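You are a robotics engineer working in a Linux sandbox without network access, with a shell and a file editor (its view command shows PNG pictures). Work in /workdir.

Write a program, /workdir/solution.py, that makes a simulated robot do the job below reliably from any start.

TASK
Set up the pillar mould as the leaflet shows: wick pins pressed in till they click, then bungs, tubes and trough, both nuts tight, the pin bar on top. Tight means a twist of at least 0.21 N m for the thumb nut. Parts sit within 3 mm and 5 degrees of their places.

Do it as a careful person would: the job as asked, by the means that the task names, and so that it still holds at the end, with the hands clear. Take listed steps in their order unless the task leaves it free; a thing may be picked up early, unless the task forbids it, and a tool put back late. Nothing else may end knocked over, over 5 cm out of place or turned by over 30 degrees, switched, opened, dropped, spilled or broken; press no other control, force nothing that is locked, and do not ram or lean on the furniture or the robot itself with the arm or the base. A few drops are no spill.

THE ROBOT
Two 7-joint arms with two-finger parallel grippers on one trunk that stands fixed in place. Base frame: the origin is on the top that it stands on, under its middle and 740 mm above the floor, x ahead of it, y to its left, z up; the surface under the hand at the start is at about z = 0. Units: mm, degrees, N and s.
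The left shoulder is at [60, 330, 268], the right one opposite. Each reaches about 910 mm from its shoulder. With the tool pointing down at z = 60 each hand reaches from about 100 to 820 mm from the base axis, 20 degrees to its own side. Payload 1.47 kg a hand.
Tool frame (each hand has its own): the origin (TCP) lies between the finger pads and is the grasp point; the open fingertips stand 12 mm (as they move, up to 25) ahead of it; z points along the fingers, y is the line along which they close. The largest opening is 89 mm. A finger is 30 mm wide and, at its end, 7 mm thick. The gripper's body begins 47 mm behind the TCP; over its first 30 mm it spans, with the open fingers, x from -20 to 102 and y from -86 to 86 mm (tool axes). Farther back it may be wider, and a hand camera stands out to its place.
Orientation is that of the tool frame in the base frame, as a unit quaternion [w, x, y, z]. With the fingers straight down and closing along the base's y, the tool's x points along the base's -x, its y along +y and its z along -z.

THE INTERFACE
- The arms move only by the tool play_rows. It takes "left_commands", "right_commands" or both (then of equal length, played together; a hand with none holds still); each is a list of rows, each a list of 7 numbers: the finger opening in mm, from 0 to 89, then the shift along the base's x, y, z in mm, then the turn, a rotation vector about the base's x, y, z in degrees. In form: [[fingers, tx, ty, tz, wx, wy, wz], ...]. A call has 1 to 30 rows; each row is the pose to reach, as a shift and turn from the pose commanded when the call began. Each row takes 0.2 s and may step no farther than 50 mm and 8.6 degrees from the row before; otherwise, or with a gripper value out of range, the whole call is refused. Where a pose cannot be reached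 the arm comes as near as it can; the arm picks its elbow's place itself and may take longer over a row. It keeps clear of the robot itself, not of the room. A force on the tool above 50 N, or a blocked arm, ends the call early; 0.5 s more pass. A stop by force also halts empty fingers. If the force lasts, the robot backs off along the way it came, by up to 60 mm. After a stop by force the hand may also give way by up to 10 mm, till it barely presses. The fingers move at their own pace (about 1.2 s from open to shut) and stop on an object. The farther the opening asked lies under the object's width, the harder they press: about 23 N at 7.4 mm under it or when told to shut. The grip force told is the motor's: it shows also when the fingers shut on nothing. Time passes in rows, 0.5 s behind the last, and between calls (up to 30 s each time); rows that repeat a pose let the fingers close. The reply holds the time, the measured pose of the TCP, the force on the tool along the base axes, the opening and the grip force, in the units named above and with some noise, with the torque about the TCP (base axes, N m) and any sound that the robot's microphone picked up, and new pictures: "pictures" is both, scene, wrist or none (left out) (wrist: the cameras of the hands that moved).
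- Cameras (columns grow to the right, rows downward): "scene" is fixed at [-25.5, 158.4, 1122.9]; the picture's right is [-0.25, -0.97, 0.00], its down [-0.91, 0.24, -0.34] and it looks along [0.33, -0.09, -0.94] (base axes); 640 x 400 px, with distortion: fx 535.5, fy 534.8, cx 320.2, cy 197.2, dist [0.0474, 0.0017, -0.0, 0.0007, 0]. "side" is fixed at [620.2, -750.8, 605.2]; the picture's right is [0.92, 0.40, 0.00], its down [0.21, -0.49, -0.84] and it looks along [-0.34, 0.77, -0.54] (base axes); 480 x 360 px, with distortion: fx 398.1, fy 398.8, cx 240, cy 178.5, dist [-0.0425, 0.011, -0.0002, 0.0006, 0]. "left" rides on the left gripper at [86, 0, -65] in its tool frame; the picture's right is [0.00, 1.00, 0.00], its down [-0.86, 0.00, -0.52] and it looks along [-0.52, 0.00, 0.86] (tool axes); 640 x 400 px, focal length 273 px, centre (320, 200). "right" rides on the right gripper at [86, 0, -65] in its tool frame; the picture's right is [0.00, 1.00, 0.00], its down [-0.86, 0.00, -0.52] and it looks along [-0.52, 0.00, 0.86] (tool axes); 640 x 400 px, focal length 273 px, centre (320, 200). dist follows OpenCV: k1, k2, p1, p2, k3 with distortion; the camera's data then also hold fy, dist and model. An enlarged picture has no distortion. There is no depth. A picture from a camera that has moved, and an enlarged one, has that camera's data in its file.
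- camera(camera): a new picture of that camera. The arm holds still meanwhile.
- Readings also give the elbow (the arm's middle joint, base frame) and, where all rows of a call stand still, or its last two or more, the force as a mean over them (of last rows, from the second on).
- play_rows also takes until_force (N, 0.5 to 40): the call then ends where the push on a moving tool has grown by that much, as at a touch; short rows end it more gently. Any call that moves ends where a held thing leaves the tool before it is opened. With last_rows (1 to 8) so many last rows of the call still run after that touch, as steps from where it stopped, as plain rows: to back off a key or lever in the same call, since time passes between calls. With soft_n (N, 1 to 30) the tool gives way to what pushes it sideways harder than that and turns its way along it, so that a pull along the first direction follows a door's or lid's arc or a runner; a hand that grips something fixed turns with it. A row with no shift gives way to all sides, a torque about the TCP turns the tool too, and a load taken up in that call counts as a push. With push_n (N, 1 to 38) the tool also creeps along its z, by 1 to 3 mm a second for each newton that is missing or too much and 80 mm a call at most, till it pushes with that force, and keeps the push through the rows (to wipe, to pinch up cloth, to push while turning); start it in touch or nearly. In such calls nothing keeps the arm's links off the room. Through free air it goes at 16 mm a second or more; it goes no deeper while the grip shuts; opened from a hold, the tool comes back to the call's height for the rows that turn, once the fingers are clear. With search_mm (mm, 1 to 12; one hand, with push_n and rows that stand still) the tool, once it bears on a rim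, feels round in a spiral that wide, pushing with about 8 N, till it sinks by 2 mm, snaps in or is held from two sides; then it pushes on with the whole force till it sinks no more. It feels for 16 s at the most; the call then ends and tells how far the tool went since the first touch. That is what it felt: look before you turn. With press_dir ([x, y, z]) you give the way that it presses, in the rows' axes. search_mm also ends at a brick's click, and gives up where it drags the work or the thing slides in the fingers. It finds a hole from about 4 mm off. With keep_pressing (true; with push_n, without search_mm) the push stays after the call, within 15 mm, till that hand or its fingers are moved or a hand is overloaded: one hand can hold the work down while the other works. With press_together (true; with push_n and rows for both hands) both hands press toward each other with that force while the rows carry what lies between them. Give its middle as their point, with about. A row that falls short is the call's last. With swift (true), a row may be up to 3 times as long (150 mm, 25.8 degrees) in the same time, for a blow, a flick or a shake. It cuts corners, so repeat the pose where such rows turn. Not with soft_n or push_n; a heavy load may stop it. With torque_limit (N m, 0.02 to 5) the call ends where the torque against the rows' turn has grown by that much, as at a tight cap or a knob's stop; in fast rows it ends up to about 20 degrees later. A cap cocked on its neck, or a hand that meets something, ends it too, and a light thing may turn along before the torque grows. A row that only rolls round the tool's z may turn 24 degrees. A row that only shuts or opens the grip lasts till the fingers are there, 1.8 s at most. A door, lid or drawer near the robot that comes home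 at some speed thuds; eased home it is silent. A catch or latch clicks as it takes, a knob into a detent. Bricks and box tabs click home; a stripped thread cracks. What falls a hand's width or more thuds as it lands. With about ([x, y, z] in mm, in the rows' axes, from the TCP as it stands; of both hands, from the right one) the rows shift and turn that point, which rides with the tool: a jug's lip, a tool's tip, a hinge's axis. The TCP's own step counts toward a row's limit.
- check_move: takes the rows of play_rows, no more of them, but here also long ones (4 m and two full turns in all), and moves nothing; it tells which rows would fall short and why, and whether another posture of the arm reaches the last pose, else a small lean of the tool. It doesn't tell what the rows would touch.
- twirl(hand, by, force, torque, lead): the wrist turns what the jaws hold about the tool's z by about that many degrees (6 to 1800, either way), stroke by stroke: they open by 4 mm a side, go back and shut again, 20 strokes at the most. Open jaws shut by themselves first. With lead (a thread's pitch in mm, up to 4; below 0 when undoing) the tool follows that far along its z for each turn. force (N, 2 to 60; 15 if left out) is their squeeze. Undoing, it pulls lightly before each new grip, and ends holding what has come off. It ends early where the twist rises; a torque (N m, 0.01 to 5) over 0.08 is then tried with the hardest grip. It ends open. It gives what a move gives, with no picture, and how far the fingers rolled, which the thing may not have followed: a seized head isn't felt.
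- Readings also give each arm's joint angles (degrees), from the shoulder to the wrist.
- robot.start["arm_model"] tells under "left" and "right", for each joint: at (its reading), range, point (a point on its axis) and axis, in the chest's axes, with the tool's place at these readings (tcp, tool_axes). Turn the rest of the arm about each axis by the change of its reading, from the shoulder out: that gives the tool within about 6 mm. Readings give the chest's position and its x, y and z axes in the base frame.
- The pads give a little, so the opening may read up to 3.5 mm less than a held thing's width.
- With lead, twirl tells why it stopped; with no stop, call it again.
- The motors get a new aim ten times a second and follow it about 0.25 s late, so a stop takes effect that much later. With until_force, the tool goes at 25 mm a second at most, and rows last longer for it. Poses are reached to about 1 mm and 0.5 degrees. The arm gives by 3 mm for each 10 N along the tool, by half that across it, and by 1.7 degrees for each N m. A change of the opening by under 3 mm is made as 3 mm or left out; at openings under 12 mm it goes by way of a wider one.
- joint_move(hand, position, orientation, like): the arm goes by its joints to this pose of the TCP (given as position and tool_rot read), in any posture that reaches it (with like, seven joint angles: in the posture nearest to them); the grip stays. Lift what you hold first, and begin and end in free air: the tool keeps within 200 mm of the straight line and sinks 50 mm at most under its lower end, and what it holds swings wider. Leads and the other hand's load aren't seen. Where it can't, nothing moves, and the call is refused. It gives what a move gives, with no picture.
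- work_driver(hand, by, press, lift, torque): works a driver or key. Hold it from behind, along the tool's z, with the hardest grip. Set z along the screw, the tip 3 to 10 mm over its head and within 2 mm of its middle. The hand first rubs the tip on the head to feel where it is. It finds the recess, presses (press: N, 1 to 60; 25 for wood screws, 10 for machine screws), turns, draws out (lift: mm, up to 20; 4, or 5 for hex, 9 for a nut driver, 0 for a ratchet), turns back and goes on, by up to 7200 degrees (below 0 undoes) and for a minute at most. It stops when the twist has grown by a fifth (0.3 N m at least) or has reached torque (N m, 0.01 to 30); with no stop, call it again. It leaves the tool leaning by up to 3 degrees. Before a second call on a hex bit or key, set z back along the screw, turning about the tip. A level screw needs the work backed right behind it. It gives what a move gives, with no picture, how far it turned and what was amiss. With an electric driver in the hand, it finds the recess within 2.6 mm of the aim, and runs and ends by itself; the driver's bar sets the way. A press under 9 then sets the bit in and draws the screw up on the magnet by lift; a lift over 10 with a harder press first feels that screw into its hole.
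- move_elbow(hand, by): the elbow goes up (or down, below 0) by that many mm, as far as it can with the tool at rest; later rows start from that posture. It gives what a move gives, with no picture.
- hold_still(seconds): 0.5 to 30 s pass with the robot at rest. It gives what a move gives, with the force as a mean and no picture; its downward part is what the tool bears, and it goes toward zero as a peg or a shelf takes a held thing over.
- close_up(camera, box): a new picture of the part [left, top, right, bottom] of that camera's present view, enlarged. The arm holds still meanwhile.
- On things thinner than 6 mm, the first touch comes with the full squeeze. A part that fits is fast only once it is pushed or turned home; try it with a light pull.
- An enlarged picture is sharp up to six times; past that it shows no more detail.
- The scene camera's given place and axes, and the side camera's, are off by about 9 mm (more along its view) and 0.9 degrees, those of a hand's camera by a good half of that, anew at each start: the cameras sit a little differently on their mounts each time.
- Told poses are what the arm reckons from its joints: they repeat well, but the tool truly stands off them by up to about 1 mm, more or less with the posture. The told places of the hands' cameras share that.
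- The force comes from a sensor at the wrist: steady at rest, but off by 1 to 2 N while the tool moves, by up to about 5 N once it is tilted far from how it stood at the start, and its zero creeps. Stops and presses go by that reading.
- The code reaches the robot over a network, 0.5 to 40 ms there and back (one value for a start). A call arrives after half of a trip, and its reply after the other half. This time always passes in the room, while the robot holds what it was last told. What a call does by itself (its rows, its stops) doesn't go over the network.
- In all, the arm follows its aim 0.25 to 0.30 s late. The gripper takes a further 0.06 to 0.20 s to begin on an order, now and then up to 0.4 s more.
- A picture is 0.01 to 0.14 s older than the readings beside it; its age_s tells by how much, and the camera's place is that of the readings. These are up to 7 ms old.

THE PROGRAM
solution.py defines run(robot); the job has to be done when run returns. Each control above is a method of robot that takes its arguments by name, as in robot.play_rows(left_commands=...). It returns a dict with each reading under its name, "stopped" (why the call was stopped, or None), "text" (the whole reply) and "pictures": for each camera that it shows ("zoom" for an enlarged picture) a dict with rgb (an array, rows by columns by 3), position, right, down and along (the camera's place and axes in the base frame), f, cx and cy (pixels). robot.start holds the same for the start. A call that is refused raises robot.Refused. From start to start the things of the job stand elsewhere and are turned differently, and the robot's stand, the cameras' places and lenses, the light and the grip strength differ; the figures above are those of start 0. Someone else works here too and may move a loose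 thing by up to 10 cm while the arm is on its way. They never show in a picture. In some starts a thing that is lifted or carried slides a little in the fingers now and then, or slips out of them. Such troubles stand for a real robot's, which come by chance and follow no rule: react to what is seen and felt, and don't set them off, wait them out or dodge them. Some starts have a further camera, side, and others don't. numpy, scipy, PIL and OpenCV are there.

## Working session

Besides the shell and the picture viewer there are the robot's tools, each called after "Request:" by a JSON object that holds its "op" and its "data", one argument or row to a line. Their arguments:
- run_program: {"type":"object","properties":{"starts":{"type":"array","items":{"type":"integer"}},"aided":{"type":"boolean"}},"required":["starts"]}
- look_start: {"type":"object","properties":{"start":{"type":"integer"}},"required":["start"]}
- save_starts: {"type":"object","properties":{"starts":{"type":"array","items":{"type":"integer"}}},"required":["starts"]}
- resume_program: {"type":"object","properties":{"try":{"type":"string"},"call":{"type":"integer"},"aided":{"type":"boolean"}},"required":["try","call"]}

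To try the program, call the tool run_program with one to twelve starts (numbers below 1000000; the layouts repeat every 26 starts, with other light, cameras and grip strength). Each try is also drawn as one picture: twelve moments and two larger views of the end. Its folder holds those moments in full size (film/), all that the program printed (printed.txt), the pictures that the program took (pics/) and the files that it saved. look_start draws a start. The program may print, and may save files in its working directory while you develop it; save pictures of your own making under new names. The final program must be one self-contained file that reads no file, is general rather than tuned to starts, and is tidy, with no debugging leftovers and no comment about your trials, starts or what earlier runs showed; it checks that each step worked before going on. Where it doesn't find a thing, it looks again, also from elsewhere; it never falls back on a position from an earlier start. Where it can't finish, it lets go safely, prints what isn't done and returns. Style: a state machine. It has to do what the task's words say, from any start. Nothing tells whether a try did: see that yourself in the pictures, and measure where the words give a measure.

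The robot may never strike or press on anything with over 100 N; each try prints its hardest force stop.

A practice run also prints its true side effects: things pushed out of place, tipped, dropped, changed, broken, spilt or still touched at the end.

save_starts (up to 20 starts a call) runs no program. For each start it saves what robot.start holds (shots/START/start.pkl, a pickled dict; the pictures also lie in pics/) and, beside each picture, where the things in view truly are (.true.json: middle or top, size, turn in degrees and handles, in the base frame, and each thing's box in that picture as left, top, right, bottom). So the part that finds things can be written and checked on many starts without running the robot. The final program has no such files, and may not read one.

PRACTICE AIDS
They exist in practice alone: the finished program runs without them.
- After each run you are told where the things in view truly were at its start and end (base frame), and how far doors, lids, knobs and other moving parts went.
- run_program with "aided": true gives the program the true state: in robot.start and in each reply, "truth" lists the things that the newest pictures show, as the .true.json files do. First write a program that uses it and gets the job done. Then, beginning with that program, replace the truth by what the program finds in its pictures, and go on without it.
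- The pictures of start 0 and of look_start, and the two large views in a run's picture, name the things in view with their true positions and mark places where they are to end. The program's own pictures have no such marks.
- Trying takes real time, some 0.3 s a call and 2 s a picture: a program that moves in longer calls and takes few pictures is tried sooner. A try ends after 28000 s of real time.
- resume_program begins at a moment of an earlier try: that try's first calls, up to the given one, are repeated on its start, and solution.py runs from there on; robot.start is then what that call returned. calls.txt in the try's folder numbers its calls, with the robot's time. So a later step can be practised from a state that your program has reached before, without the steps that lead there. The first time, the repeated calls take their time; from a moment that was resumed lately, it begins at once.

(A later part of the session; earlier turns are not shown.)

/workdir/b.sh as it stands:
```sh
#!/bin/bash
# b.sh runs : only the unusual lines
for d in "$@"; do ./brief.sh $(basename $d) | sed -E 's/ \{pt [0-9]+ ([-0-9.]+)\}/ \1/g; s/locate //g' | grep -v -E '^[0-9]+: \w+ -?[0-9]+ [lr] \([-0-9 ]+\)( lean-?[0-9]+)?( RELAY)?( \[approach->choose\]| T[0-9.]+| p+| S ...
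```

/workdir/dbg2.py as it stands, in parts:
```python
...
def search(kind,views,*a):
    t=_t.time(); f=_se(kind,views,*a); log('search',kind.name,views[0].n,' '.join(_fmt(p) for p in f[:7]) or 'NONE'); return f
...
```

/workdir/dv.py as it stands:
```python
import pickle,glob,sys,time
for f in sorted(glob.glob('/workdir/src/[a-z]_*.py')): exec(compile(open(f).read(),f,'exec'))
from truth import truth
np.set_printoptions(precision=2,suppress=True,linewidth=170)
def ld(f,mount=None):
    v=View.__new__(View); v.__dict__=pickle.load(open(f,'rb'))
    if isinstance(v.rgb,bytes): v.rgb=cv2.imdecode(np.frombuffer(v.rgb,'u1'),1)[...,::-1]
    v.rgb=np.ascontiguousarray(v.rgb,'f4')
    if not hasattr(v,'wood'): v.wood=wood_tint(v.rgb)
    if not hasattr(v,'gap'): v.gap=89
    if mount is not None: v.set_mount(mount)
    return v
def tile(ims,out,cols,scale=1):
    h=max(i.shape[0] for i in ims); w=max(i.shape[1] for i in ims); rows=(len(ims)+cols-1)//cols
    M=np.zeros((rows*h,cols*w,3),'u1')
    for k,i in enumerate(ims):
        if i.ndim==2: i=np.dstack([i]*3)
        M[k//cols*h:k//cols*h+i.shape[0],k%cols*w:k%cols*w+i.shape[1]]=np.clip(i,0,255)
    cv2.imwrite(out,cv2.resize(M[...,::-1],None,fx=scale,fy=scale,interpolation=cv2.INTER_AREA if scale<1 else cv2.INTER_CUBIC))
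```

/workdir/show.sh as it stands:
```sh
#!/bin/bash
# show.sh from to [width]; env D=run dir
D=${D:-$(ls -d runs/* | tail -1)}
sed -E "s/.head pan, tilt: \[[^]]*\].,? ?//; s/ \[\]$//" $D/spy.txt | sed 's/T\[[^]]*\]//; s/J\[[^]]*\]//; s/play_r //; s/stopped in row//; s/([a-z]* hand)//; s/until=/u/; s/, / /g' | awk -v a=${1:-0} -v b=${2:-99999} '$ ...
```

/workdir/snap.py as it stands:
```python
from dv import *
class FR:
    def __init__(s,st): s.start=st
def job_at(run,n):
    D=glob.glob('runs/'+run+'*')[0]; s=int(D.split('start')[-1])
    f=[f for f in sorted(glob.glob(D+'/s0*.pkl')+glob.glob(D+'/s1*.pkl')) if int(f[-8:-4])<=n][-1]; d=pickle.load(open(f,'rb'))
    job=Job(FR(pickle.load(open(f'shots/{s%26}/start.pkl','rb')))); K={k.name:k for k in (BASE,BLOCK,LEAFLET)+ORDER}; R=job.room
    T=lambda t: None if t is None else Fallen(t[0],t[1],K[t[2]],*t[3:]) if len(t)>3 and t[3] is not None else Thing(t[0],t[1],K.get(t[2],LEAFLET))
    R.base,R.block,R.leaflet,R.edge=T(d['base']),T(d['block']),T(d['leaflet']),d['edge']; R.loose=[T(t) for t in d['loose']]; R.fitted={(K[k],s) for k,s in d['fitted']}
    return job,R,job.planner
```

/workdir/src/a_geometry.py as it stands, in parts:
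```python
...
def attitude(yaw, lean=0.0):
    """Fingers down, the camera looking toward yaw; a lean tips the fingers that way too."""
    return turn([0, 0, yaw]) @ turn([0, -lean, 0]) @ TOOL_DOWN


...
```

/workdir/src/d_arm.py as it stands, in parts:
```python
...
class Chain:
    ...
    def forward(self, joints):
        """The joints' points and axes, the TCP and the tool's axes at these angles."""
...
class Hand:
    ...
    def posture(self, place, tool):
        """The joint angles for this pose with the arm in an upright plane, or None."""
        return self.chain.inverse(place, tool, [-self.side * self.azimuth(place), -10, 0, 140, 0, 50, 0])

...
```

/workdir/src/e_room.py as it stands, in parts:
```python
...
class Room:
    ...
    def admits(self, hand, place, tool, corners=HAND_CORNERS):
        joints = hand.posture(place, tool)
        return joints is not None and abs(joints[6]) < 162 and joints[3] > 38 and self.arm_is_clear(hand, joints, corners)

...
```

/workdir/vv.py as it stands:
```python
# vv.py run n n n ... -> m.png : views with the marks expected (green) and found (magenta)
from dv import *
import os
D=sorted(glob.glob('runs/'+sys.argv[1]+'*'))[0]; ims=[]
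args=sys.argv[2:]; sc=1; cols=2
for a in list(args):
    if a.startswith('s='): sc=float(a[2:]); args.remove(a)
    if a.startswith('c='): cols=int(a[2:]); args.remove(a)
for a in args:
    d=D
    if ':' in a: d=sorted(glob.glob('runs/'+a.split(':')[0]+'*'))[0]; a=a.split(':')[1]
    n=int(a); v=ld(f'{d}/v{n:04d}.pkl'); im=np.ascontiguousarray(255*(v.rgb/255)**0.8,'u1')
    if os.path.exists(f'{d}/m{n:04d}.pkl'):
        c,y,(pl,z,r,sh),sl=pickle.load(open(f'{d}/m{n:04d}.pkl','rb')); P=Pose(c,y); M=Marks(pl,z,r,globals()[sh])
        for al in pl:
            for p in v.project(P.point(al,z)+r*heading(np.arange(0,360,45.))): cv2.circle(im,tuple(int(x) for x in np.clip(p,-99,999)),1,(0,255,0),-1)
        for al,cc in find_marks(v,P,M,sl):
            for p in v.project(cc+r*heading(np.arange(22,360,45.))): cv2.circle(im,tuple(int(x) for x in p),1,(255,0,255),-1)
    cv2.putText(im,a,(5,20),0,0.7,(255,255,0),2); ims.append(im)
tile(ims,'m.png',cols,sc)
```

```bash
cd /workdir && D=runs/049_start72 ./show.sh 368 410 200; D=runs/049_start72 ./show.sh 100 140 200; tail -20 runs/049_start72/printed.txt | cut -c1-300
```

```text
368 l t596.1 [337.4 50.7 190.7] F[-0.2 -0.4 -0.1]  g42.3 
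   # marks 369 r17 0:0.7,0.1
370 l t597.4 [337.4 50.2 285.4] F[0.1 -0.4 0.5]  g42.3 
   # > let_go -> choose
   # PLAN bung 100.0 left (101.0 203.0 0 0.0) lean -30.0 yaw 0 60 room 14.0 spot (145.0 89.0 0 86.0) real 609 Plan end -30
   # > choose -> approach
371 joint_ l t601.6 [280.9 167.7 285.2] F[0.2 -0.2 0.2]  g42.3 
372 hold_s r secon=0.5 t602.6 [190.0 -687.2 380.0] F[0.4 -0.1 0.4]  g70.0 
373 l t603.6 [231.7 203.3 284.9] F[-0.2 0.0 0.3]  g42.3 
374 l t604.5 [232.0 202.9 285.1] F[0.3 -0.2 0.1]  g42.3 
   # search bung 375 (98.0 207.5 0 0.0)
   # > approach -> grasp
377 l u4.0 t611.2 [157.3 202.8 155.9] F[0.5 0.0 0.1]  g42.3 
378 l u4.0 t616.0 [105.5 203.6 65.3] F[0.3 -0.1 0.0]  g42.3 
   # marks 379 r2.25 0:-4.3,3.4
380 l u4.0 t617.0 [101.4 206.9 65.3] F[0.1 0.1 0.1]  g42.3 
381 l u3 t619.6 [100.8 206.2 35.9] F[0.3 0.1 0.2]  g42.3 
382 l t621.1 [101.2 206.1 36.3] F[-0.4 0.5 4.6]  g20.4 
   # > grasp -> lift
   # marks 383 r2.25 0:-0.1,-0.2
384 l t622.4 [100.8 206.4 65.5] F[0.2 0.1 0.3]  g19.9 
385 l t624.5 [227.6 205.6 285.3] F[0.1 -0.2 -0.2]  g19.9 
   # hold [-14.1  -0.2  33.7] -0.27
   # > lift -> set_down
386 l t625.5 [276.0 170.0 285.4] F[0.2 -0.1 0.0]  g19.9 
387 joint_ l t627.1 [279.4 144.4 285.1] F[-0.9 0.7 -0.5]  g19.9 
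388 hold_s r secon=0.5 t628.2 [190.0 -687.1 380.0] F[0.4 0.0 0.3]  g70.0 
389 l t629.3 [210.7 202.8 284.5] F[-0.9 0.4 -0.8]  g19.9 
391 l u4.0 t635.9 [170.6 134.2 160.7] F[-1.1 0.2 -0.8]  g19.9 
392 l u4.0 t638.6 [173.8 133.9 163.5] F[-1.1 0.6 -0.1]  g19.9  ['the left forearm leant on something up to 192 N' ' 1 : the arm was blocked (forearm on something outside); the commanded pose is now th
393 l t640.0 [210.5 202.9 285.3] F[-0.9 0.3 -0.5]  g19.9 
394 l t641.2 [279.8 143.8 284.6] F[-1.2 0.5 -0.9]  g19.9 
395 joint_ l t643.3 [276.5 171.3 285.2] F[0.2 -0.2 -0.1]  g19.9 
396 hold_s r secon=0.5 t644.3 [190.0 -686.9 379.9] F[0.1 0.1 0.3]  g70.0 
397 l t645.3 [227.6 206.8 284.7] F[0.1 -0.1 -0.5]  g19.9 
399 l u4.0 t651.9 [148.0 206.5 160.0] F[0.0 0.0 -0.1]  g19.9 
400 l u4.0 t656.0 [101.8 206.5 85.5] F[0.2 0.1 0.0]  g19.9 
401 l u3 t661.9 [101.0 206.5 36.2] F[0.0 0.1 0.6]  g19.9  [' 27 : TOUCH']
402 l t663.3 [101.0 206.6 36.2] F[0.1 -0.1 0.0]  g41.7 
403 l t664.1 [100.9 206.5 66.2] F[0.3 -0.2 0.2]  g41.7 
404 l t666.2 [228.5 206.0 285.3] F[0.0 0.0 0.0]  g41.7 
   # > set_down -> choose
   # PLAN bung 100.0 left (96.3 206.3 0 -0.1) lean 30.0 yaw 105 105 room 14.0 spot (145.0 89.0 0 86.0) real 690 Plan end 30
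   # > choose -> approach
405 l t667.9 [276.4 170.3 285.2] F[0.3 -0.1 -0.1]  g41.7 
406 joint_ l t671.6 [151.0 58.6 285.5] F[1.2 -0.8 0.5]  g41.7 
407 hold_s r secon=0.5 t672.6 [190.1 -686.8 380.0] F[0.3 0.0 0.1]  g70.0 
408 l t673.4 [130.2 79.4 284.9] F[1.0 -0.7 0.6]  g41.7 
409 l t674.4 [130.6 79.0 285.0] F[1.1 -0.7 0.8]  g41.7 
   # search bung 410 (97.8 200.3 0 0.0)
   # > approach -> grasp
100 l t158.2 [326.0 -95.5 284.5] F[0.1 -0.1 0.0]  g24.1 
   # > let_go -> choose
   # PLAN bar 100.0 right (429.0 -27.0 0 85.0) lean 0.0 yaw 265 266 room 14.0 spot (437.3 -32.1 0 85.7) real 178 Plan end 0
   # > choose -> approach
101 joint_ l t161.4 [370.8 548.2 380.1] F[0.3 -0.1 -0.2]  g24.1 
102 hold_s r secon=0.5 t162.4 [190.1 -687.6 379.8] F[0.2 -0.6 0.3]  g88.8 
103 joint_ r t165.4 [428.5 -26.7 284.5] F[0.2 -0.5 0.0]  g88.8 
104 hold_s r secon=0.5 t166.4 [428.7 -27.2 284.5] F[0.3 -0.5 0.1]  g88.8 
105 r t168.2 [428.7 -27.3 285.5] F[0.1 -0.5 0.1]  g26.9 
   # search bar 106 (430.0 -29.0 0 85.0)
   # > approach -> grasp
108 r u4.0 t175.1 [428.7 -26.8 137.8] F[0.2 -0.4 0.3]  g26.9 
109 r u4.0 t178.9 [429.8 -27.2 59.9] F[0.1 -0.2 0.4]  g26.9 
   # marks 110 r3.4 -100:-0.1,-2.8 -50:-0.4,-2.0 0:-0.6,-1.6 50:-0.9,-1.2
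111 r u4.0 t179.7 [427.6 -28.9 59.6] F[0.2 -0.6 0.1]  g26.9 
112 r u3 t182.3 [428.0 -28.3 29.8] F[0.0 -0.5 0.3]  g26.9 
113 r t183.8 [428.0 -28.4 29.9] F[0.2 -0.3 0.7]  g17.9 
   # > grasp -> lift
   # marks 114 r3.4 -50:-0.6,-0.5 0:-0.2,0.1 50:0.1,0.6
115 r t185.3 [428.4 -28.8 59.8] F[0.3 -0.5 -0.5]  g17.9 
116 r t186.6 [427.2 -28.6 208.8] F[0.0 -0.6 -0.6]  g3.6  [' 5 : the held thing left the tool; the commanded pose is now the measured one']
117 r t188.2 [426.7 -28.6 208.3] F[0.4 -0.2 -0.1]  g26.9 
118 r t189.2 [427.3 -28.4 284.7] F[0.1 -0.6 -0.4]  g26.9 
   # > recover -> hunt
119 joint_ r t193.8 [406.2 -136.9 285.1] F[0.1 -0.4 0.1]  g26.9 
120 hold_s r secon=0.5 t194.8 [406.3 -136.9 285.1] F[0.1 -0.5 0.2]  g26.9 
121 r t196.3 [406.3 -136.8 285.1] F[0.1 -0.5 0.1]  g70.0 
123 joint_ r t198.7 [530.4 -67.6 284.5] F[0.0 -0.4 0.0]  g70.0 
124 hold_s r secon=0.5 t199.7 [530.1 -67.7 284.8] F[0.2 -0.5 0.1]  g70.0 
126 joint_ r t204.1 [316.7 -27.6 284.5] F[0.2 -0.4 -0.2]  g70.0 
127 hold_s r secon=0.5 t205.1 [316.9 -27.8 284.9] F[0.2 -0.3 0.0]  g70.0 
   # search bar 122 (484.9 -33.8 0 85.0)
   # search bar 122 NONE
   #  locate bar [122 125 128] 485,-34,8/0
129 joint_ r t212.1 [456.4 -140.2 285.0] F[0.2 -0.2 0.2]  g70.0 
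130 hold_s r secon=0.5 t213.1 [456.3 -140.1 285.1] F[0.2 -0.3 0.1]  g70.0 
132 joint_ r t215.5 [584.8 -79.9 284.5] F[0.1 -0.3 0.0]  g70.0 
133 hold_s r secon=0.5 t216.5 [584.5 -80.0 284.7] F[0.1 -0.3 0.1]  g70.0 
135 joint_ r t220.8 [375.6 -24.2 284.6] F[0.2 -0.8 0.3]  g70.0 
136 hold_s r secon=0.5 t221.9 [375.9 -24.2 284.9] F[0.3 -0.5 0.3]  g70.0 
   # search bar 131 (483.9 -34.8 0 85.0)
   # search bar 131 NONE
   # NOTE locate bar [131 134 137] 484,-35,8/0
   # > hunt -> choose
   # PLAN pin 100.0 left (315.1 276.5 6 110.0) lean 0.0 yaw 140 116 room 14.0 spot None real 233 Plan end 0
   # > choose -> approach
138 joint_ r t225.8 [189.7 -687.3 380.2] F[0.4 -0.4 0.2]  g70.0 
139 hold_s r secon=0.5 t226.8 [190.0 -687.2 380.0] F[0.3 -0.4 0.3]  g70.0 
140 joint_ l t228.5 [344.6 269.8 285.2] F[0.3 0.1 0.0]  g24.1 
The bar slipped out of the fingers.
The tube slipped out of the fingers.
The tube slipped out of the fingers.
The tube slipped out of the fingers.
The tube slipped out of the fingers.
The tube slipped out of the fingers.
The nut slipped out of the fingers.
Stopped: harness time cap
Not done: bar at +0
```

```bash
cd /workdir && grep -E "^(377|378|38[1-9]|39[0-5]) " runs/049_start72/spy.txt | cut -c1-420; ls runs/049_start72 | grep -v pkl | head; cat > t40.py <<'E'
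from snap import *
J,R,P=job_at('049_start72',370)
print(R.edge, R.leaflet.centre)
h=J.left
for place,yaw,lean in (((170.6,134.2,160.7),60,-30),((210.7,202.8,284.5),60,-30),((145,110,50),60,-30),((101,206,36),0,-30)):
    j=h.posture(np.array(place),attitude(yaw,lean)); pts,axes,tcp,tool=h.chain.forward(j); print(j.round(), pts.round().tolist(), R.admits(h,np.array(place),attitude(yaw,lean)))
E
timeout 100 python3 t40.py
```

```text
377 play_r l until=4.0 t611.2 [157.3, 202.8, 155.9] F[0.5, 0.0, 0.1] T[-0.01, 0.09, 0.02] g42.3 J[28, -38, 3, 162, 16, 83, -157]
378 play_r l until=4.0 t616.0 [105.5, 203.6, 65.3] F[0.3, -0.1, 0.0] T[0.0, 0.06, 0.01] g42.3 J[34, -35, 8, 177, 26, 65, -158]
381 play_r l until=3 t619.6 [100.8, 206.2, 35.9] F[0.3, 0.1, 0.2] T[-0.01, 0.04, 0.02] g42.3 J[36, -27, 9, 179, 30, 55, -160]
382 play_r l t621.1 [101.2, 206.1, 36.3] F[-0.4, 0.5, 4.6] T[0.06, 0.07, 0.02] g20.4 J[36, -27, 9, 179, 29, 55, -160]
383 close_ l
384 play_r l t622.4 [100.8, 206.4, 65.5] F[0.2, 0.1, 0.3] T[-0.02, 0.02, 0.02] g19.9 J[34, -38, 8, 178, 26, 66, -156]
385 play_r l t624.5 [227.6, 205.6, 285.3] F[0.1, -0.2, -0.2] T[0.02, 0.04, -0.01] g19.9 J[25, -30, -2, 135, 11, 102, -156]
386 play_r l t625.5 [276.0, 170.0, 285.4] F[0.2, -0.1, 0.0] T[0.0, 0.03, 0.01] g19.9 J[26, -18, -1, 126, 12, 100, -155]
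387 joint_ l t627.1 [279.4, 144.4, 285.1] F[-0.9, 0.7, -0.5] T[-0.11, -0.07, 0.11] g19.9 J[16, -37, 1, 143, 30, 82, -110]
388 hold_s r secon=0.5 t628.2 [190.0, -687.1, 380.0] F[0.4, 0.0, 0.3] T[0.0, 0.06, 0.01] g70.0 J[-71, -18, 1, 110, 0, 88, 0]
389 play_r l t629.3 [210.7, 202.8, 284.5] F[-0.9, 0.4, -0.8] T[-0.08, -0.05, 0.09] g19.9 J[12, -56, -5, 152, 24, 94, -111]
390 check_ l
391 play_r l until=4.0 t635.9 [170.6, 134.2, 160.7] F[-1.1, 0.2, -0.8] T[-0.07, -0.08, 0.1] g19.9 J[22, -58, 10, 174, 41, 71, -109]
392 play_r l until=4.0 t638.6 [173.8, 133.9, 163.5] F[-1.1, 0.6, -0.1] T[-0.05, -0.12, 0.11] g19.9 J[53, -62, -25, 176, 10, 59, -84] ['the left forearm leant on something, up to 192 N', 'stopped in row 1 (left hand): the arm was blocked (forearm on something outside); the commanded pose is now the measured one']
393 play_r l t640.0 [210.5, 202.9, 285.3] F[-0.9, 0.3, -0.5] T[-0.07, -0.07, 0.1] g19.9 J[48, -66, -28, 154, 5, 86, -85]
394 play_r l t641.2 [279.8, 143.8, 284.6] F[-1.2, 0.5, -0.9] T[-0.1, -0.08, 0.11] g19.9 J[58, -45, -32, 145, 9, 73, -88]
395 joint_ l t643.3 [276.5, 171.3, 285.2] F[0.2, -0.2, -0.1] T[0.02, 0.04, 0.0] g19.9 J[25, -18, -1, 126, 12, 100, -156]
calls.txt
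film
film.png
miss.txt
pics
printed.txt
solution.py
spy.txt
624.0 [526.05 -24.14   0.  ]
[  32.  -58.   -0.  175.   33.   66. -102.] [[60.0, 330.0, 268.0], [60.0, 330.0, 268.0], [-150.0, 463.0, 423.0], [-127.0, 448.0, 468.0], [161.0, 266.0, 382.0], [161.0, 266.0, 382.0], [208.0, 199.0, 290.0]] True
[   5.  -55.   -0.  152.   27.   96. -116.] [[60.0, 330.0, 268.0], [60.0, 330.0, 268.0], [-179.0, 349.0, 436.0], [-149.0, 347.0, 479.0], [199.0, 319.0, 515.0], [199.0, 319.0, 515.0], [248.0, 268.0, 414.0]] TrueTraceback (most recent call last):
  File "/workdir/t40.py", line 6, in <module>
    j=h.posture(np.array(place),attitude(yaw,lean)); pts,axes,tcp,tool=h.chain.forward(j); print(j.round(), pts.round().tolist(), R.admits(h,np.array(place),attitude(yaw,lean)))
                                                                       ~~~~~~~~~~~~~~~^^^
  File "/workdir/src/d_arm.py", line 18, in forward
    turns = turn(self.axes * (joints - self.zero)[:, None])
                              ~~~~~~~^~~~~~~~~~~
TypeError: unsupported operand type(s) for -: 'NoneType' and 'float'
```

```bash
cd /workdir && cat > t41.py <<'E'
from snap import *
import re
J,R,P=job_at('049_start72',370)
print(J.left.chain.limits.T)
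rows=[]
for f in sorted(glob.glob('runs/0[34]*/spy.txt')):
    for l in open(f):
        m=re.match(r'(\d+) (\w+) ([lr]) .*J\[([^]]*)\](.*)',l)
        if m:
            j=np.array(eval(m[4]),float)
            if j[3]>168 or abs(j[2])>16: rows.append((f.split('/')[1],int(m[1]),m[3],j.astype(int).tolist(),m[5][:70]))
import itertools
for k,g in itertools.groupby(rows,key=lambda r:(r[0],r[2],r[1]//25)):
    g=list(g); a=max(g,key=lambda r:abs(r[3][2])); print(k[:2],len(g),a[1],a[3],'maxJ4',max(r[3][3] for r in g),[r[4] for r in g if 'block' in r[4] or 'lean' in r[4]][:1])
E
timeout 100 python3 t41.py | tail -70
```

```text
('048_start39', 'l') 5 364 [48, -36, 5, 176, 10, 54, 15] maxJ4 178 []
('048_start39', 'l') 5 392 [4, -22, -2, 170, -1, 32, -57] maxJ4 171 []
('048_start39', 'r') 3 521 [33, -56, 0, 171, 1, 80, 3] maxJ4 173 []
('048_start39', 'r') 3 525 [33, -50, 0, 177, 1, 68, 3] maxJ4 177 []
('048_start39', 'r') 2 552 [42, -32, 3, 170, 2, 41, -2] maxJ4 170 []
('048_start39', 'r') 1 624 [26, -13, 19, 143, 6, 49, 9] maxJ4 143 []
('048_start39', 'r') 10 626 [-19, -25, 61, 142, 28, 54, 173] maxJ4 178 []
('048_start47', 'r') 1 1 [78, -43, -21, 128, -14, 93, -118] maxJ4 128 []
('048_start47', 'l') 4 34 [8, -16, 35, 140, 11, 54, 91] maxJ4 144 []
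('048_start47', 'r') 4 57 [78, -10, -29, 136, -6, 53, -95] maxJ4 139 []
('048_start47', 'l') 1 74 [-40, -59, -9, 178, -3, 76, 18] maxJ4 178 []
('048_start47', 'l') 1 75 [-40, -59, -9, 178, -3, 76, 18] maxJ4 178 []
('048_start47', 'l') 2 102 [22, -48, -1, 174, 5, 68, -161] maxJ4 174 []
('048_start47', 'l') 2 129 [25, -58, 0, 178, -5, 74, -18] maxJ4 178 []
('048_start47', 'l') 2 166 [-1, -62, 0, 179, 0, 78, -1] maxJ4 179 []
('049_start70', 'l') 6 36 [-19, -38, 30, 155, 21, 61, 82] maxJ4 178 []
('049_start70', 'l') 1 74 [45, -22, 0, 170, -15, 44, 147] maxJ4 170 []
('049_start70', 'l') 9 89 [79, -19, -17, 181, 26, 5, -55] maxJ4 181 []
('049_start70', 'l') 2 103 [-28, -43, 0, 174, -1, 50, 30] maxJ4 174 []
('049_start70', 'l') 2 131 [-35, -36, -1, 170, -1, 46, 22] maxJ4 170 []
('049_start70', 'l') 5 179 [15, -22, 2, 170, 16, 33, 83] maxJ4 170 []
('049_start70', 'l') 4 579 [47, 13, -34, 167, -16, -38, 12] maxJ4 167 []
('049_start70', 'l') 2 709 [1, 3, 21, 150, -124, 17, -38] maxJ4 150 []
('049_start70', 'l') 5 1018 [-118, -24, 136, 152, -25, -31, 33] maxJ4 163 []
('049_start71', 'l') 4 34 [26, 2, 27, 124, -1, 54, 61] maxJ4 127 []
('049_start71', 'r') 6 55 [70, -27, -34, 148, -17, 57, -86] maxJ4 170 []
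('049_start71', 'l') 2 72 [21, -38, -1, 171, -1, 47, -59] maxJ4 171 []
('049_start71', 'l') 2 115 [10, -37, 1, 170, 1, 47, 50] maxJ4 170 []
('049_start71', 'l') 2 142 [2, -34, 1, 169, 1, 46, 41] maxJ4 169 []
('049_start71', 'l') 5 192 [18, -56, 2, 169, 17, 61, -70] maxJ4 177 []
('049_start71', 'r') 5 428 [-64, -13, 13, 171, 106, 37, -149] maxJ4 176 []
('049_start71', 'l') 5 683 [65, -22, 3, 174, -1, 43, -6] maxJ4 174 []
('049_start71', 'r') 2 764 [-22, -31, -1, 170, -1, 41, 7] maxJ4 170 []
('049_start71', 'r') 2 833 [-36, -19, -9, 169, 100, 39, -144] maxJ4 170 []
('049_start71', 'r') 10 918 [53, 0, 19, 106, -2, 103, -3] maxJ4 170 []
('049_start71', 'r') 2 931 [67, -31, 3, 170, 2, 41, -7] maxJ4 170 []
('049_start72', 'r') 1 1 [86, -21, -47, 111, -16, 84, -138] maxJ4 111 []
('049_start72', 'l') 4 34 [8, -14, 36, 138, 10, 54, 92] maxJ4 142 []
('049_start72', 'r') 4 57 [82, -14, -34, 138, -9, 54, -92] maxJ4 142 []
('049_start72', 'l') 2 185 [5, -38, -1, 171, -1, 47, -36] maxJ4 171 []
('049_start72', 'l') 2 212 [-4, -42, -2, 173, -2, 49, -45] maxJ4 173 []
('049_start72', 'l') 2 239 [-15, -44, -1, 174, -1, 50, 4] maxJ4 174 []
('049_start72', 'l') 9 394 [58, -45, -32, 145, 9, 73, -88] maxJ4 179 [" ['the left forearm leant on something, up to 192 N', 'stopped in row "]
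('049_start72', 'l') 9 401 [36, -27, 8, 179, 29, 55, -160] maxJ4 179 []
('049_start72', 'l') 5 438 [68, -24, 3, 171, 2, 33, -6] maxJ4 172 []
('049_start72', 'r') 4 475 [12, -25, 22, 130, 9, 74, 29] maxJ4 130 []
('049_start72', 'r') 6 567 [69, -47, 14, 172, 25, 42, -42] maxJ4 176 []
('049_start72', 'r') 4 581 [69, -48, 7, 173, 8, 40, -6] maxJ4 178 []
('049_start72', 'r') 10 632 [80, -47, 14, 177, -3, 56, 121] maxJ4 178 []
('049_start72', 'r') 1 697 [65, -33, 6, 170, -53, 29, -86] maxJ4 170 []
('049_start72', 'r') 5 818 [58, -56, 2, 171, 1, 80, -2] maxJ4 178 []
('049_start72', 'r') 3 847 [71, -30, 3, 170, 3, 41, -3] maxJ4 174 []
('049_start72', 'r') 10 958 [19, -52, -4, 174, -20, 64, 116] maxJ4 178 []
('049_start72', 'r') 2 989 [1, -32, 0, 170, 0, 41, 2] maxJ4 170 []
('049_start72', 'r') 2 1098 [-17, -38, 48, 152, 32, 60, 160] maxJ4 153 []
('049_start72', 'r') 9 1100 [-17, -39, 49, 153, 34, 58, 160] maxJ4 179 []
('049_start72', 'r') 10 1158 [-31, -16, -10, 173, 34, 44, -150] maxJ4 174 []
('049_start72', 'r') 7 1261 [40, 24, 23, 101, -13, 57, 13] maxJ4 101 []
('049_start73', 'l') 4 33 [8, -16, 35, 140, 11, 54, 91] maxJ4 143 []
('049_start73', 'r') 4 56 [78, -10, -29, 135, -6, 54, -95] maxJ4 139 []
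('049_start73', 'l') 2 73 [32, -47, 0, 173, -3, 69, -11] maxJ4 173 []
('049_start73', 'l') 2 111 [25, -58, 0, 178, -5, 74, -19] maxJ4 178 []
('049_start73', 'l') 2 138 [-44, -62, -9, 179, -1, 76, 27] maxJ4 179 []
('049_start73', 'l') 2 176 [0, -62, -1, 179, -1, 78, -1] maxJ4 179 []
('049_start73', 'l') 2 212 [15, -50, -2, 176, -17, 80, 155] maxJ4 176 []
('049_start73', 'l') 3 245 [22, -8, 24, 115, 3, 72, 30] maxJ4 115 []
('049_start73', 'l') 5 303 [-20, -27, -2, 173, -1, 34, -5] maxJ4 174 []
('049_start73', 'l') 5 405 [-32, -11, 16, 170, -105, 21, -34] maxJ4 179 []
('049_start73', 'r') 6 760 [-9, -53, 0, 172, 0, 60, 6] maxJ4 177 []
('049_start73', 'r') 3 1004 [-17, -33, 48, 149, 29, 58, 162] maxJ4 149 []
```

```bash
cd /workdir && timeout 100 python3 t41.py | head -3; timeout 100 python3 t41.py | awk '{print}' | python3 -c "
import sys,re
for l in sys.stdin:
    m=re.search(r'\[([-0-9, ]+)\] maxJ4 (\d+)',l)
    if m:
        j=eval(m[1])
        if (abs(j[2])>37 or int(m[2])>179 or (int(m[2])>165 and abs(j[2])>12)): print(l.rstrip()[:150])
" | tail -60; D=runs/049_start70 ./show.sh 86 100 200;  grep -E "^(8[5-9]|9[0-9]) " runs/049_start70/spy.txt | grep -o 'J\[.*' | cut -c1-100
```

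```text
[[-175. -116. -175.   -3. -175.  -95. -175.]
 [ 175.  118.  175.  181.  175.  178.  175.]]
('030_start0', 'l') 1 10 [81, -43, -42, 126, -27, 89, -132] maxJ4 126 []
('038_start30', 'r') 1 1 [79, -38, -43, 122, -25, 88, -136] maxJ4 122 []
('038_start30', 'r') 6 54 [69, -27, -34, 147, -17, 57, -86] maxJ4 170 []
('038_start32', 'l') 1 10 [-40, -41, 44, 124, 27, 88, 176] maxJ4 124 []
('038_start32', 'l') 6 35 [-15, -39, 30, 156, 21, 61, 82] maxJ4 178 []
('038_start32', 'l') 7 347 [105, -68, 21, 157, -10, 86, 84] maxJ4 178 []
('038_start32', 'l') 9 355 [113, -50, -18, 151, -45, 71, 83] maxJ4 180 []
('038_start32', 'l') 9 688 [74, -22, -12, 180, 29, 12, -70] maxJ4 180 []
('038_start32', 'l') 9 721 [37, -46, -42, 159, -33, 63, -129] maxJ4 172 []
('038_start32', 'l') 4 725 [34, -45, -41, 160, -32, 61, -151] maxJ4 160 []
('038_start39', 'l') 6 37 [-1, -30, 33, 150, 19, 58, 84] maxJ4 172 []
('038_start41', 'r') 5 53 [62, -30, -31, 150, -17, 57, -86] maxJ4 173 []
('038_start41', 'l') 10 366 [11, -21, -14, 179, 29, 12, -76] maxJ4 180 []
('038_start47', 'r') 1 1 [79, -37, -42, 117, -23, 92, -137] maxJ4 117 []
('038_start51', 'l') 6 36 [9, -33, 34, 151, 21, 58, 83] maxJ4 174 []
('038_start51', 'l') 11 336 [98, -66, 17, 156, -15, 89, 91] maxJ4 180 []
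('038_start51', 'l') 11 398 [74, -35, 58, 167, 45, 43, -90] maxJ4 179 []
('038_start51', 'l') 13 418 [69, -27, 64, 168, 47, 34, -91] maxJ4 168 []
('038_start51', 'l') 7 429 [70, -24, 63, 168, 44, 31, -88] maxJ4 168 []
('038_start51', 'r') 6 654 [67, -41, 24, 176, 44, 40, 98] maxJ4 176 []
('039_start53', 'r') 5 53 [61, -30, -30, 150, -18, 58, -85] maxJ4 173 []
('039_start54', 'l') 6 36 [-23, -35, 31, 153, 20, 60, 83] maxJ4 176 []
('039_start59', 'r') 6 54 [67, -30, -33, 149, -19, 58, -85] maxJ4 172 []
('039_start62', 'r') 5 154 [70, -20, 13, 175, 10, 26, -2] maxJ4 175 []
('039_start64', 'l') 5 130 [1, -18, 32, 122, 6, 89, 166] maxJ4 174 []
('039_start64', 'r') 9 236 [26, -10, 23, 118, 4, 72, 33] maxJ4 174 []
('039_start66', 'l') 5 37 [3, -27, 35, 148, 18, 57, 86] maxJ4 170 []
('042_start0', 'l') 1 10 [81, -43, -42, 126, -27, 89, -132] maxJ4 126 []
('042_start0', 'l') 5 37 [-2, -25, 35, 146, 17, 56, 86] maxJ4 169 []
('043_start0', 'l') 1 10 [81, -43, -42, 126, -27, 89, -132] maxJ4 126 []
('043_start0', 'l') 5 37 [-2, -26, 35, 147, 18, 56, 86] maxJ4 169 []
('043_start0', 'l') 5 121 [-42, -36, 25, 181, 26, 35, -5] maxJ4 181 []
('043_start0', 'l') 23 146 [26, -115, -84, 181, -83, 115, 65] maxJ4 181 []
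('043_start0', 'l') 23 156 [27, -115, -83, 181, -81, 116, 66] maxJ4 181 []
('043_start0', 'l') 22 179 [29, -115, -82, 181, -78, 117, 69] maxJ4 181 []
('043_start0', 'l') 23 202 [31, -116, -82, 181, -77, 118, 72] maxJ4 181 []
('043_start0', 'l') 23 225 [33, -115, -81, 181, -75, 118, 74] maxJ4 181 []
('043_start0', 'l') 7 250 [35, -115, -81, 181, -74, 119, 77] maxJ4 181 []
('047_start1', 'r') 6 55 [61, -30, -31, 150, -18, 58, -86] maxJ4 173 []
('047_start2', 'l') 6 36 [-24, -34, 31, 153, 20, 59, 84] maxJ4 175 []
('047_start4', 'r') 10 53 [68, -27, -33, 148, -17, 56, -86] maxJ4 174 []
('048_start28', 'l') 6 36 [-22, -34, 31, 153, 20, 59, 84] maxJ4 175 []
('048_start28', 'l') 6 328 [-102, -72, -25, 157, 6, 88, -81] maxJ4 177 []
('048_start28', 'l') 8 740 [34, -37, -43, 154, -30, 60, -154] maxJ4 155 []
('048_start39', 'l') 6 35 [0, -30, 33, 150, 19, 57, 84] maxJ4 172 []
('048_start39', 'r') 10 626 [-19, -25, 61, 142, 28, 54, 173] maxJ4 178 []
('049_start70', 'l') 6 36 [-19, -38, 30, 155, 21, 61, 82] maxJ4 178 []
('049_start70', 'l') 9 89 [79, -19, -17, 181, 26, 5, -55] maxJ4 181 []
('049_start70', 'l') 4 579 [47, 13, -34, 167, -16, -38, 12] maxJ4 167 []
('049_start70', 'l') 5 1018 [-118, -24, 136, 152, -25, -31, 33] maxJ4 163 []
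('049_start71', 'r') 6 55 [70, -27, -34, 148, -17, 57, -86] maxJ4 170 []
('049_start71', 'r') 5 428 [-64, -13, 13, 171, 106, 37, -149] maxJ4 176 []
('049_start71', 'r') 10 918 [53, 0, 19, 106, -2, 103, -3] maxJ4 170 []
('049_start72', 'r') 1 1 [86, -21, -47, 111, -16, 84, -138] maxJ4 111 []
('049_start72', 'l') 9 394 [58, -45, -32, 145, 9, 73, -88] maxJ4 179 [" ['the left forearm leant on something, up to 192 N', 'stopped in row "]
('049_start72', 'r') 6 567 [69, -47, 14, 172, 25, 42, -42] maxJ4 176 []
('049_start72', 'r') 10 632 [80, -47, 14, 177, -3, 56, 121] maxJ4 178 []
('049_start72', 'r') 2 1098 [-17, -38, 48, 152, 32, 60, 160] maxJ4 153 []
('049_start72', 'r') 9 1100 [-17, -39, 49, 153, 34, 58, 160] maxJ4 179 []
('049_start73', 'l') 5 405 [-32, -11, 16, 170, -105, 21, -34] maxJ4 179 []
('049_start73', 'r') 3 1004 [-17, -33, 48, 149, 29, 58, 162] maxJ4 149 []
87 l u4.0 t148.1 [179.1 119.5 142.8] F[0.2 -0.8 -2.3]  g52.0 
88 l u4.0 t151.4 [178.1 99.9 76.4] F[0.0 -0.2 -2.0]  g52.0 
89 l u3 t156.8 [177.6 100.5 32.0] F[0.1 -0.3 -2.2]  g52.0  [' 24 : TOUCH']
90 l t158.0 [178.1 99.1 31.9] F[-0.1 -0.5 0.2]  g61.6 
91 l t158.7 [177.7 100.1 60.9] F[-0.6 -1.0 0.3]  g61.6 
92 l t160.7 [180.8 160.6 285.0] F[0.2 -0.3 -0.1]  g61.6 
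   # > set_down -> choose
   # PLAN pin -100.0 left (257.5 435.1 6 87.5) lean 0.0 yaw 238 118 room 14.0 spot None real 177 Plan end 0
   # > choose -> approach
93 l t161.8 [215.6 112.3 284.6] F[0.2 0.1 0.2]  g61.6 
94 joint_ l t164.2 [310.5 463.8 285.2] F[-0.1 0.2 -0.3]  g61.6 
95 hold_s r secon=0.5 t165.2 [190.0 -686.9 380.2] F[0.0 -0.1 0.2]  g88.8 
96 l t166.2 [257.4 435.6 284.8] F[0.0 0.4 -0.3]  g61.6 
97 l t167.8 [257.5 435.4 285.0] F[0.1 0.2 -0.2]  g23.7 
   # search block 98 (262.0 516.0 0 87.5)
   # > approach -> grasp
100 l u4.0 t173.1 [257.8 435.1 180.1] F[0.0 0.1 -0.2]  g23.7 
J[44, -69, -2, 157, 10, 82, -49]
J[50, -58, 4, 177, 18, 50, -50]
J[58, -36, 4, 180, 25, 24, -52]
J[79, -19, -17, 181, 26, 5, -55] ['stopped in row 24 (left hand): TOUCH']
J[80, -18, -17, 180, 26, 4, -55]
J[65, -30, -4, 181, 19, 17, -49]
J[48, -69, -4, 157, 7, 81, -46]
J[50, -53, -3, 152, 9, 71, -47]
J[-28, -39, -1, 141, 0, 78, 30]
J[-71, -18, 1, 110, 0, 88, 0]
J[-28, -53, -1, 148, 0, 84, 30]
J[-28, -52, 0, 148, 0, 84, 30]Traceback (most recent call last):
  File "/workdir/t41.py", line 14, in <module>
    g=list(g); a=max(g,key=lambda r:abs(r[3][2])); print(k[:2],len(g),a[1],a[3],'maxJ4',max(r[3][3] for r in g),[r[4] for r in g if 'block' in r[4] or 'lean' in r[4]][:1])
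                                                   ~~~~~^^^^^^^^^^^^^^^^^^^^^^^^^^^^^^^^^^^^^^^^^^^^^^^^^^^^^^^^^^^^^^^^^^^^^^^^^^^^^^^^^^^^^^^^^^^^^^^^^^^^^^^^^^^^^^^^^^^
BrokenPipeError: [Errno 32] Broken pipe
```

```bash
cd /workdir && W=330 ./b.sh runs/049_start70 | head -24; W=330 ./b.sh runs/049_start71 | head -40;  W=330 ./b.sh runs/049_start73 | head -30; nproc; free -g | head -2
```

```text
== 049_start70
121: pin 100 l (260 475) {inject} THUD@137 {pin [151, 154, 157] 316,275,15/88} 0.0 0.0 0.0 0.0 0.0 0.0
169: pin 100 l (303 209) lean8 RELAY T39.1 T41.9 {pin [200, 203, 206] 475,232,3/90 510,189,29/90} 0.0 0.5 0.0 1.0 -0.9 0.9
218: pin 100 l (474 300) RELAY T29.7 {pin [239, 242, 245] 475,234,3/90 511,179,30/91} 0.0 0.5 0.0 0.7 -1.0 0.2
257: pin 100 l (474 301) RELAY T27.7 {pin [281, 284, 287] 476,232,3/90 513,181,29/89} 0.0 0.7 0.0 0.8 -1.0 0.3
299: pin 100 l (475 300) lean8 RELAY T27.9 LEFT@309 {pin [324, 327, 330] 474,233,2/90 514,188,28/90} 0.0 0.5 0.0 0.8 -0.7 0.9
342: pin 100 l (472 300) lean8 RELAY T27.0 {pin [378, 382, 385] NONE} {pin [388, 391, 394] NONE} {pin [409, 412, 416] NONE} {pin [423, 427, 430] NONE} {pin [434, 439, 443] NONE} {pin [446, 449, 452] NONE} {pin [468, 471, 474] 513,176,29/90} 0.0 0.0 0.0 0.0 0.0 0.0
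486: pin 100 l (511 244) lean-55 {pin [508, 511, 514] 513,178,30/92} 0.0 0.0 0.0 0.0 0.0 0.0
526: pin 100 r (514 111) lean-55 {pin [553, 556, 559] 514,180,29/89 515,137,28/92} 0.0 0.0 0.0 0.0 0.0 0.0
571: pin 100 l (517 112) lean-38 T56.9 {pin [593, 596, 599] 514,178,29/91 516,132,29/91} 0.0 0.0 0.0 0.0 0.0 0.0
611: pin 100 r (516 111) lean-38 {pin [638, 641, 644] 514,178,28/90} 0.0 0.0 0.0 0.0 0.0 0.0
656: pin 100 r (516 111) lean38 {pin [683, 686, 689] 514,178,28/91 516,132,29/91} 0.0 0.0 0.0 0.0 0.0 0.0
701: pin 100 l (516 111) lean38 {pin [723, 726, 729] NONE} {pin [732, 735, 738] 514,177,29/89 516,129,28/90} 0.0 0.0 0.0 0.0 0.0 0.0
750: pin 100 l (517 109) lean-20 T65.0 {pin [772, 775, 778] 514,180,29/92} 0.0 0.0 0.0 0.0 0.0 0.0
790: pin 100 r (515 113) lean-55 T58.3 p {pin [817, 820, 823] NONE} {pin [826, 829, 832] 514,177,30/92 516,131,29/89} 0.0 0.0 0.0 0.0 0.0 0.0
844: pin 100 l (516 109) lean-20 T73.8 {pin [865, 868, 871] 516,132,29/90} 0.0 0.0 0.0 0.0 0.0 0.0
883: pin 100 r (519 64) lean-55 {pin [910, 913, 916] 517,134,28/92} 0.0 0.0 0.0 0.0 0.0 0.0
928: pin 100 r (518 66) lean-55 T57.8 p {pin [953, 956, 959] 516,188,29/89} 0.0 0.0 0.0 0.0 0.0 0.0
971: pin 100 l (519 120) lean38 {pin [993, 996, 999] 519,134,29/91 516,188,29/90} 0.0 0.0 0.0 0.0 0.0 0.0
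1011: pin 100 l (521 66) lean-38 T57.6 {pin [1033, 1036, 1039] NONE} {pin [1042, 1045, 1048] 516,185,29/89} 0.0 0.0 0.0 0.0 0.0 0.0 END real 2755
== 049_start71
60: pin -100 l (283 245) T122.8 T123.8 T114.5 {out 102.5} T122.9 T123.2 T115.8 ppp SNAP@102
185: pin 0 l (269 207) lean-15 T134.4 T133.1 {out 121.1} T141.7 T133.1 {out 121.1} T142.1 T141.8 T134.3 ppp SNAP@227
230: bung -100 l (497 258) THUD, THUD@245 LEFT@245 {bung [259, 262, 265] 450,91,10/0}
265: bung -100 r (450 91) {inject} THUD@283 {bung [298, 301, 304] 352,-20,22/178}
304: bung -100 r (353 -20) lean35 RELAY T30.8 {bung [335, 338, 341] 324,-511,15/104}
341: bung -100 r (316 -517) RELAY T26.7 {bung [371, 374, 377] 321,-513,15/104}
377: bung -100 r (313 -519) RELAY T26.5 {bung [408, 411, 414] 321,-511,15/108}
414: bung -100 r (317 -502) lean35 RELAY T28.7 {bung [445, 448, 451] 311,-512,10/0}
451: bung -100 r (311 -512) THUD@465 LEFT@465 {bung [480, 483, 486] 313,-513,10/179}
486: bung -100 r (313 -514) lean35 RELAY T28.2 {bung [517, 520, 523] 300,-514,15/104}
523: bung -100 r (293 -520) lean25 RELAY T28.2 {bung [554, 557, 560] 296,-520,10/0}
781: tube 0 r (417 -516) THUD@795 LEFT@795 {tube [810, 813, 816] 381,-472,19/91}
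816: tube 0 r (353 -437) lean35 RELAY T68.9 {tube [847, 850, 853] 380,-482,45/0}
879: tube -50 r (136 -251) lean-30 RELAY chk-short@885 [grasp->choose]
885: tube -50 r (136 -251) lean-30 RELAY chk-short@892 [grasp->choose]
892: tube -50 r (136 -251) lean30 RELAY nomark@906 T97.8
948: tube -100 r (99 -412) lean30 RELAY chk-short@954 [grasp->choose]
954: tube -100 r (99 -412) lean30 RELAY chk-short@961 [grasp->choose]
961: tube -100 r (99 -412) lean30 RELAY chk-short@968 [grasp->choose]
968: tube -100 r (99 -412) lean40 RELAY chk-short@975 [grasp->choose]
975: tube -100 r (99 -412) lean40 RELAY chk-short@982 [grasp->choose]
982: tube -100 r (99 -412) lean40 RELAY chk-short@989 [grasp->choose]
989: tube -100 r (99 -412) lean40 RELAY chk-short@996 [grasp->choose] END real 1988
== 049_start73
61: pin -100 l (195 258) lean15 T123.3 T123.6 T115.0 {out 103.0} T116.2 ppp SNAP@98
128: pin -50 l (154 412) lean15 T123.9 T125.0 T115.2 {out 103.2} T116.3 pppp SNAP@163
166: pin 50 l (174 331) lean15 T122.7 T124.1 T115.2 {out 103.2} T122.0 ppp SNAP@199
229: bung -100 l (440 259) {inject} THUD@245 {bung [261, 264, 267] 357,-8,22/0}
323: bung 0 l (556 439) nomark@335 THUD@346
349: bung 50 l (278 528) {inject} THUD@365 {bung [384, 387, 393] 326,442,11/170}
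393: bung 50 l (324 442) lean35 RELAY chk-short@398
398: bung 50 l (324 442) lean35 RELAY T27.4 {bung [429, 432, 435] 370,441,16/105}
435: bung 50 l (370 432) lean15 RELAY T24.9 {bung [468, 471, 474] 444,432,10/0}
500: bung 100 l (357 -8) lean-55 T57.2 p {bung [523, 526, 529] 369,2,22/0 334,-33,22/0 335,16,22/0}
533: bung 100 r (380 -3) lean15 RELAY T49.2 {bung [558, 561, 564] 369,1,22/0 334,-33,22/0 335,16,22/0}
564: bung 100 l (369 1) lean20 T59.1 p {bung [588, 591, 594] 374,3,22/0 334,-33,22/0 336,17,22/0}
621: bung 100 l (428 113) nomark@628 {bung [642, 645, 648] 467,190,13/0}
702: tube 50 r (399 -336) {slid} T92.1
833: trough 0 l (150 32) {inject} THUD@852 no-trough@857 no-trough@868 {trough [868, 871, 875] 166,28,8/0}
875: trough 0 l (166 28) {inject} THUD@892 no-trough@897 no-trough@907 {trough [907, 911, 914] 183,32,8/0}
940: nut -160 r (402 -260) {inject} THUD@958 {nut [973, 976, 979] 375,-213,12/0}
1010: nut 160 r (211 -279) lean-15 RELAY no-nut@1015 {nut [1034, 1038, 1042] 210,-280,12/0}
1042: nut 160 r (210 -280) lean-15 RELAY no-nut@1048 {nut [1067, 1071, 1075] 210,-280,12/0}
1075: nut 160 r (210 -280) lean-15 RELAY no-nut@1081 {nut [1100, 1104, 1108] 210,-281,12/0}
1108: nut 160 r (210 -281) lean-15 RELAY no-nut@1114 {nut [1133, 1137, 1141] 210,-281,12/0}
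1141: nut 160 r (210 -281) lean-15 RELAY no-nut@1147 {nut [1166, 1170, 1174] 210,-280,12/0}
1174: nut 160 r (210 -280) lean-15 RELAY no-nut@1180 {nut [1199, 1203, 1207] 210,-280,12/0}
1207: nut 160 r (210 -280) lean-15 RELAY no-nut@1213 {nut [1232, 1236, 1240] 210,-280,12/0}
1240: nut 160 r (210 -280) lean-15 RELAY no-nut@1246 {nut [1265, 1269, 1273] 210,-280,12/0}
1273: nut 160 r (210 -280) lean-15 RELAY no-nut@1279 {nut [1298, 1302, 1306] 210,-280,12/0}
1306: nut 160 r (210 -280) lean-15 RELAY no-nut@1312 {nut [1331, 1335, 1339] 210,-281,12/0}
1339: nut 160 r (210 -281) lean-15 RELAY no-nut@1345 {nut [1364, 1368, 1372] 210,-281,12/0}
1372: nut 160 r (210 -280) lean-15 RELAY no-nut@1378 {nut [1397, 1401, 1405] 210,-281,12/0}
2
               total        used        free      shared  buff/cache   available
Mem:               3           0           3           0           0           3
```

```bash
cd /workdir; python3 vv.py 049_start73 1015 1034 1038 1042 c=2 s=1; D=runs/049_start73 ./show.sh 1008 1018 200; D=runs/049_start71 ./show.sh 946 962 260
```

```text
1008 r t1873.0 [333.7 -144.3 190.1] F[-0.4 0.4 -0.3]  g42.5 
   # marks 1009 r3.7 0:1.1,0.5
1010 r t1874.2 [334.2 -144.9 285.0] F[-0.3 0.4 -0.6]  g42.5 
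   # > let_go -> choose
   # PLAN nut 160.0 right (211.0 -279.0 0 0.0) lean -15.0 yaw 345 240 room 14.0 spot (300.4 -258.6 0 88.9) real 2100 Plan end -15
   # > choose -> approach
1011 joint_ r t1878.9 [328.2 -284.6 284.4] F[-0.6 0.5 -0.5]  g42.5 
1012 hold_s r secon=0.5 t1879.9 [328.3 -284.6 284.5] F[-0.4 0.4 -0.4]  g42.5 
1013 r t1880.9 [269.0 -294.8 284.9] F[-0.6 0.5 -0.3]  g42.5 
1014 r t1881.8 [269.1 -294.7 285.0] F[-0.4 0.4 -0.3]  g46.4 
   # search nut 1015 NONE
   # > approach -> hunt
1016 r t1883.0 [328.7 -284.4 284.9] F[-0.4 0.5 -0.3]  g46.4 
1017 joint_ r t1887.8 [322.4 -389.2 284.9] F[-0.3 0.6 -0.4]  g46.4 
1018 hold_s r secon=0.5 t1888.8 [322.4 -389.1 284.9] F[-0.6 0.4 -0.3]  g46.4 
946 r t1679.2 [334.0 -135.2 189.7] F[0.3 0.4 0.4]  g48.1 
   # marks 947 r14 0:-0.2,0.4
948 r t1680.4 [333.5 -135.7 285.4] F[0.5 0.2 0.3]  g48.1 
   # > let_go -> choose
   # PLAN tube -100.0 right (99.0 -411.5 0 0.0) lean 30.0 yaw 120 135 room 9.1 spot (259.8 -489.2 0 92.5) real 1799 Plan end 30
   # > choose -> approach
949 joint_ r t1683.3 [187.6 -572.0 284.9] F[0.3 0.4 0.4]  g48.1 
950 hold_s r secon=0.5 t1684.3 [187.6 -571.9 284.9] F[0.4 0.6 0.5]  g48.1 
951 r t1685.6 [145.7 -492.5 284.7] F[0.5 0.4 0.7]  g48.1 
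952 r t1686.6 [145.7 -492.5 284.6] F[0.6 0.4 0.5]  g48.1 
   # search tube 953 (98.5 -412.0 0 0.0)
   # > approach -> grasp
954 check_ r ["right hand would fall short: row 3 (row 3: the arm would meet the robot's body; short by 24.0 mm and 0.0 degrees; no clear posture reaches the last pose from here)"]
   # > grasp -> choose
   # PLAN tube -100.0 right (99.0 -411.5 0 0.0) lean 30.0 yaw 90 135 room 9.1 spot (259.8 -489.2 0 92.5) real 1807 Plan end 30
   # > choose -> approach
955 r t1688.2 [188.4 -572.1 285.5] F[0.4 0.6 0.7]  g48.1 
956 joint_ r t1689.3 [180.5 -593.6 284.8] F[0.2 0.4 0.7]  g48.1 
957 hold_s r secon=0.5 t1690.3 [180.4 -593.1 285.0] F[0.2 0.6 0.6]  g48.1 
958 r t1691.5 [98.9 -505.0 284.8] F[0.2 0.5 0.3]  g48.1 
959 r t1692.5 [98.8 -505.0 285.0] F[0.5 0.4 0.3]  g48.1 
   # search tube 960 (98.5 -412.0 0 0.0)
   # > approach -> grasp
961 check_ r ["right hand would fall short: row 2 3 (row 2: the arm would meet the robot's body; short by 11.0 mm and 0.0 degrees; no clear posture reaches the last pose from here)"]
   # > grasp -> choose
   # PLAN tube -100.0 right (99.0 -411.5 0 0.0) lean 30.0 yaw 150 135 room 6.4 spot (259.8 -489.2 0 92.5) real 1814 Plan end 30
   # > choose -> approach
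962 r t1695.0 [179.5 -592.8 284.9] F[0.4 0.5 0.3]  g48.1 
```

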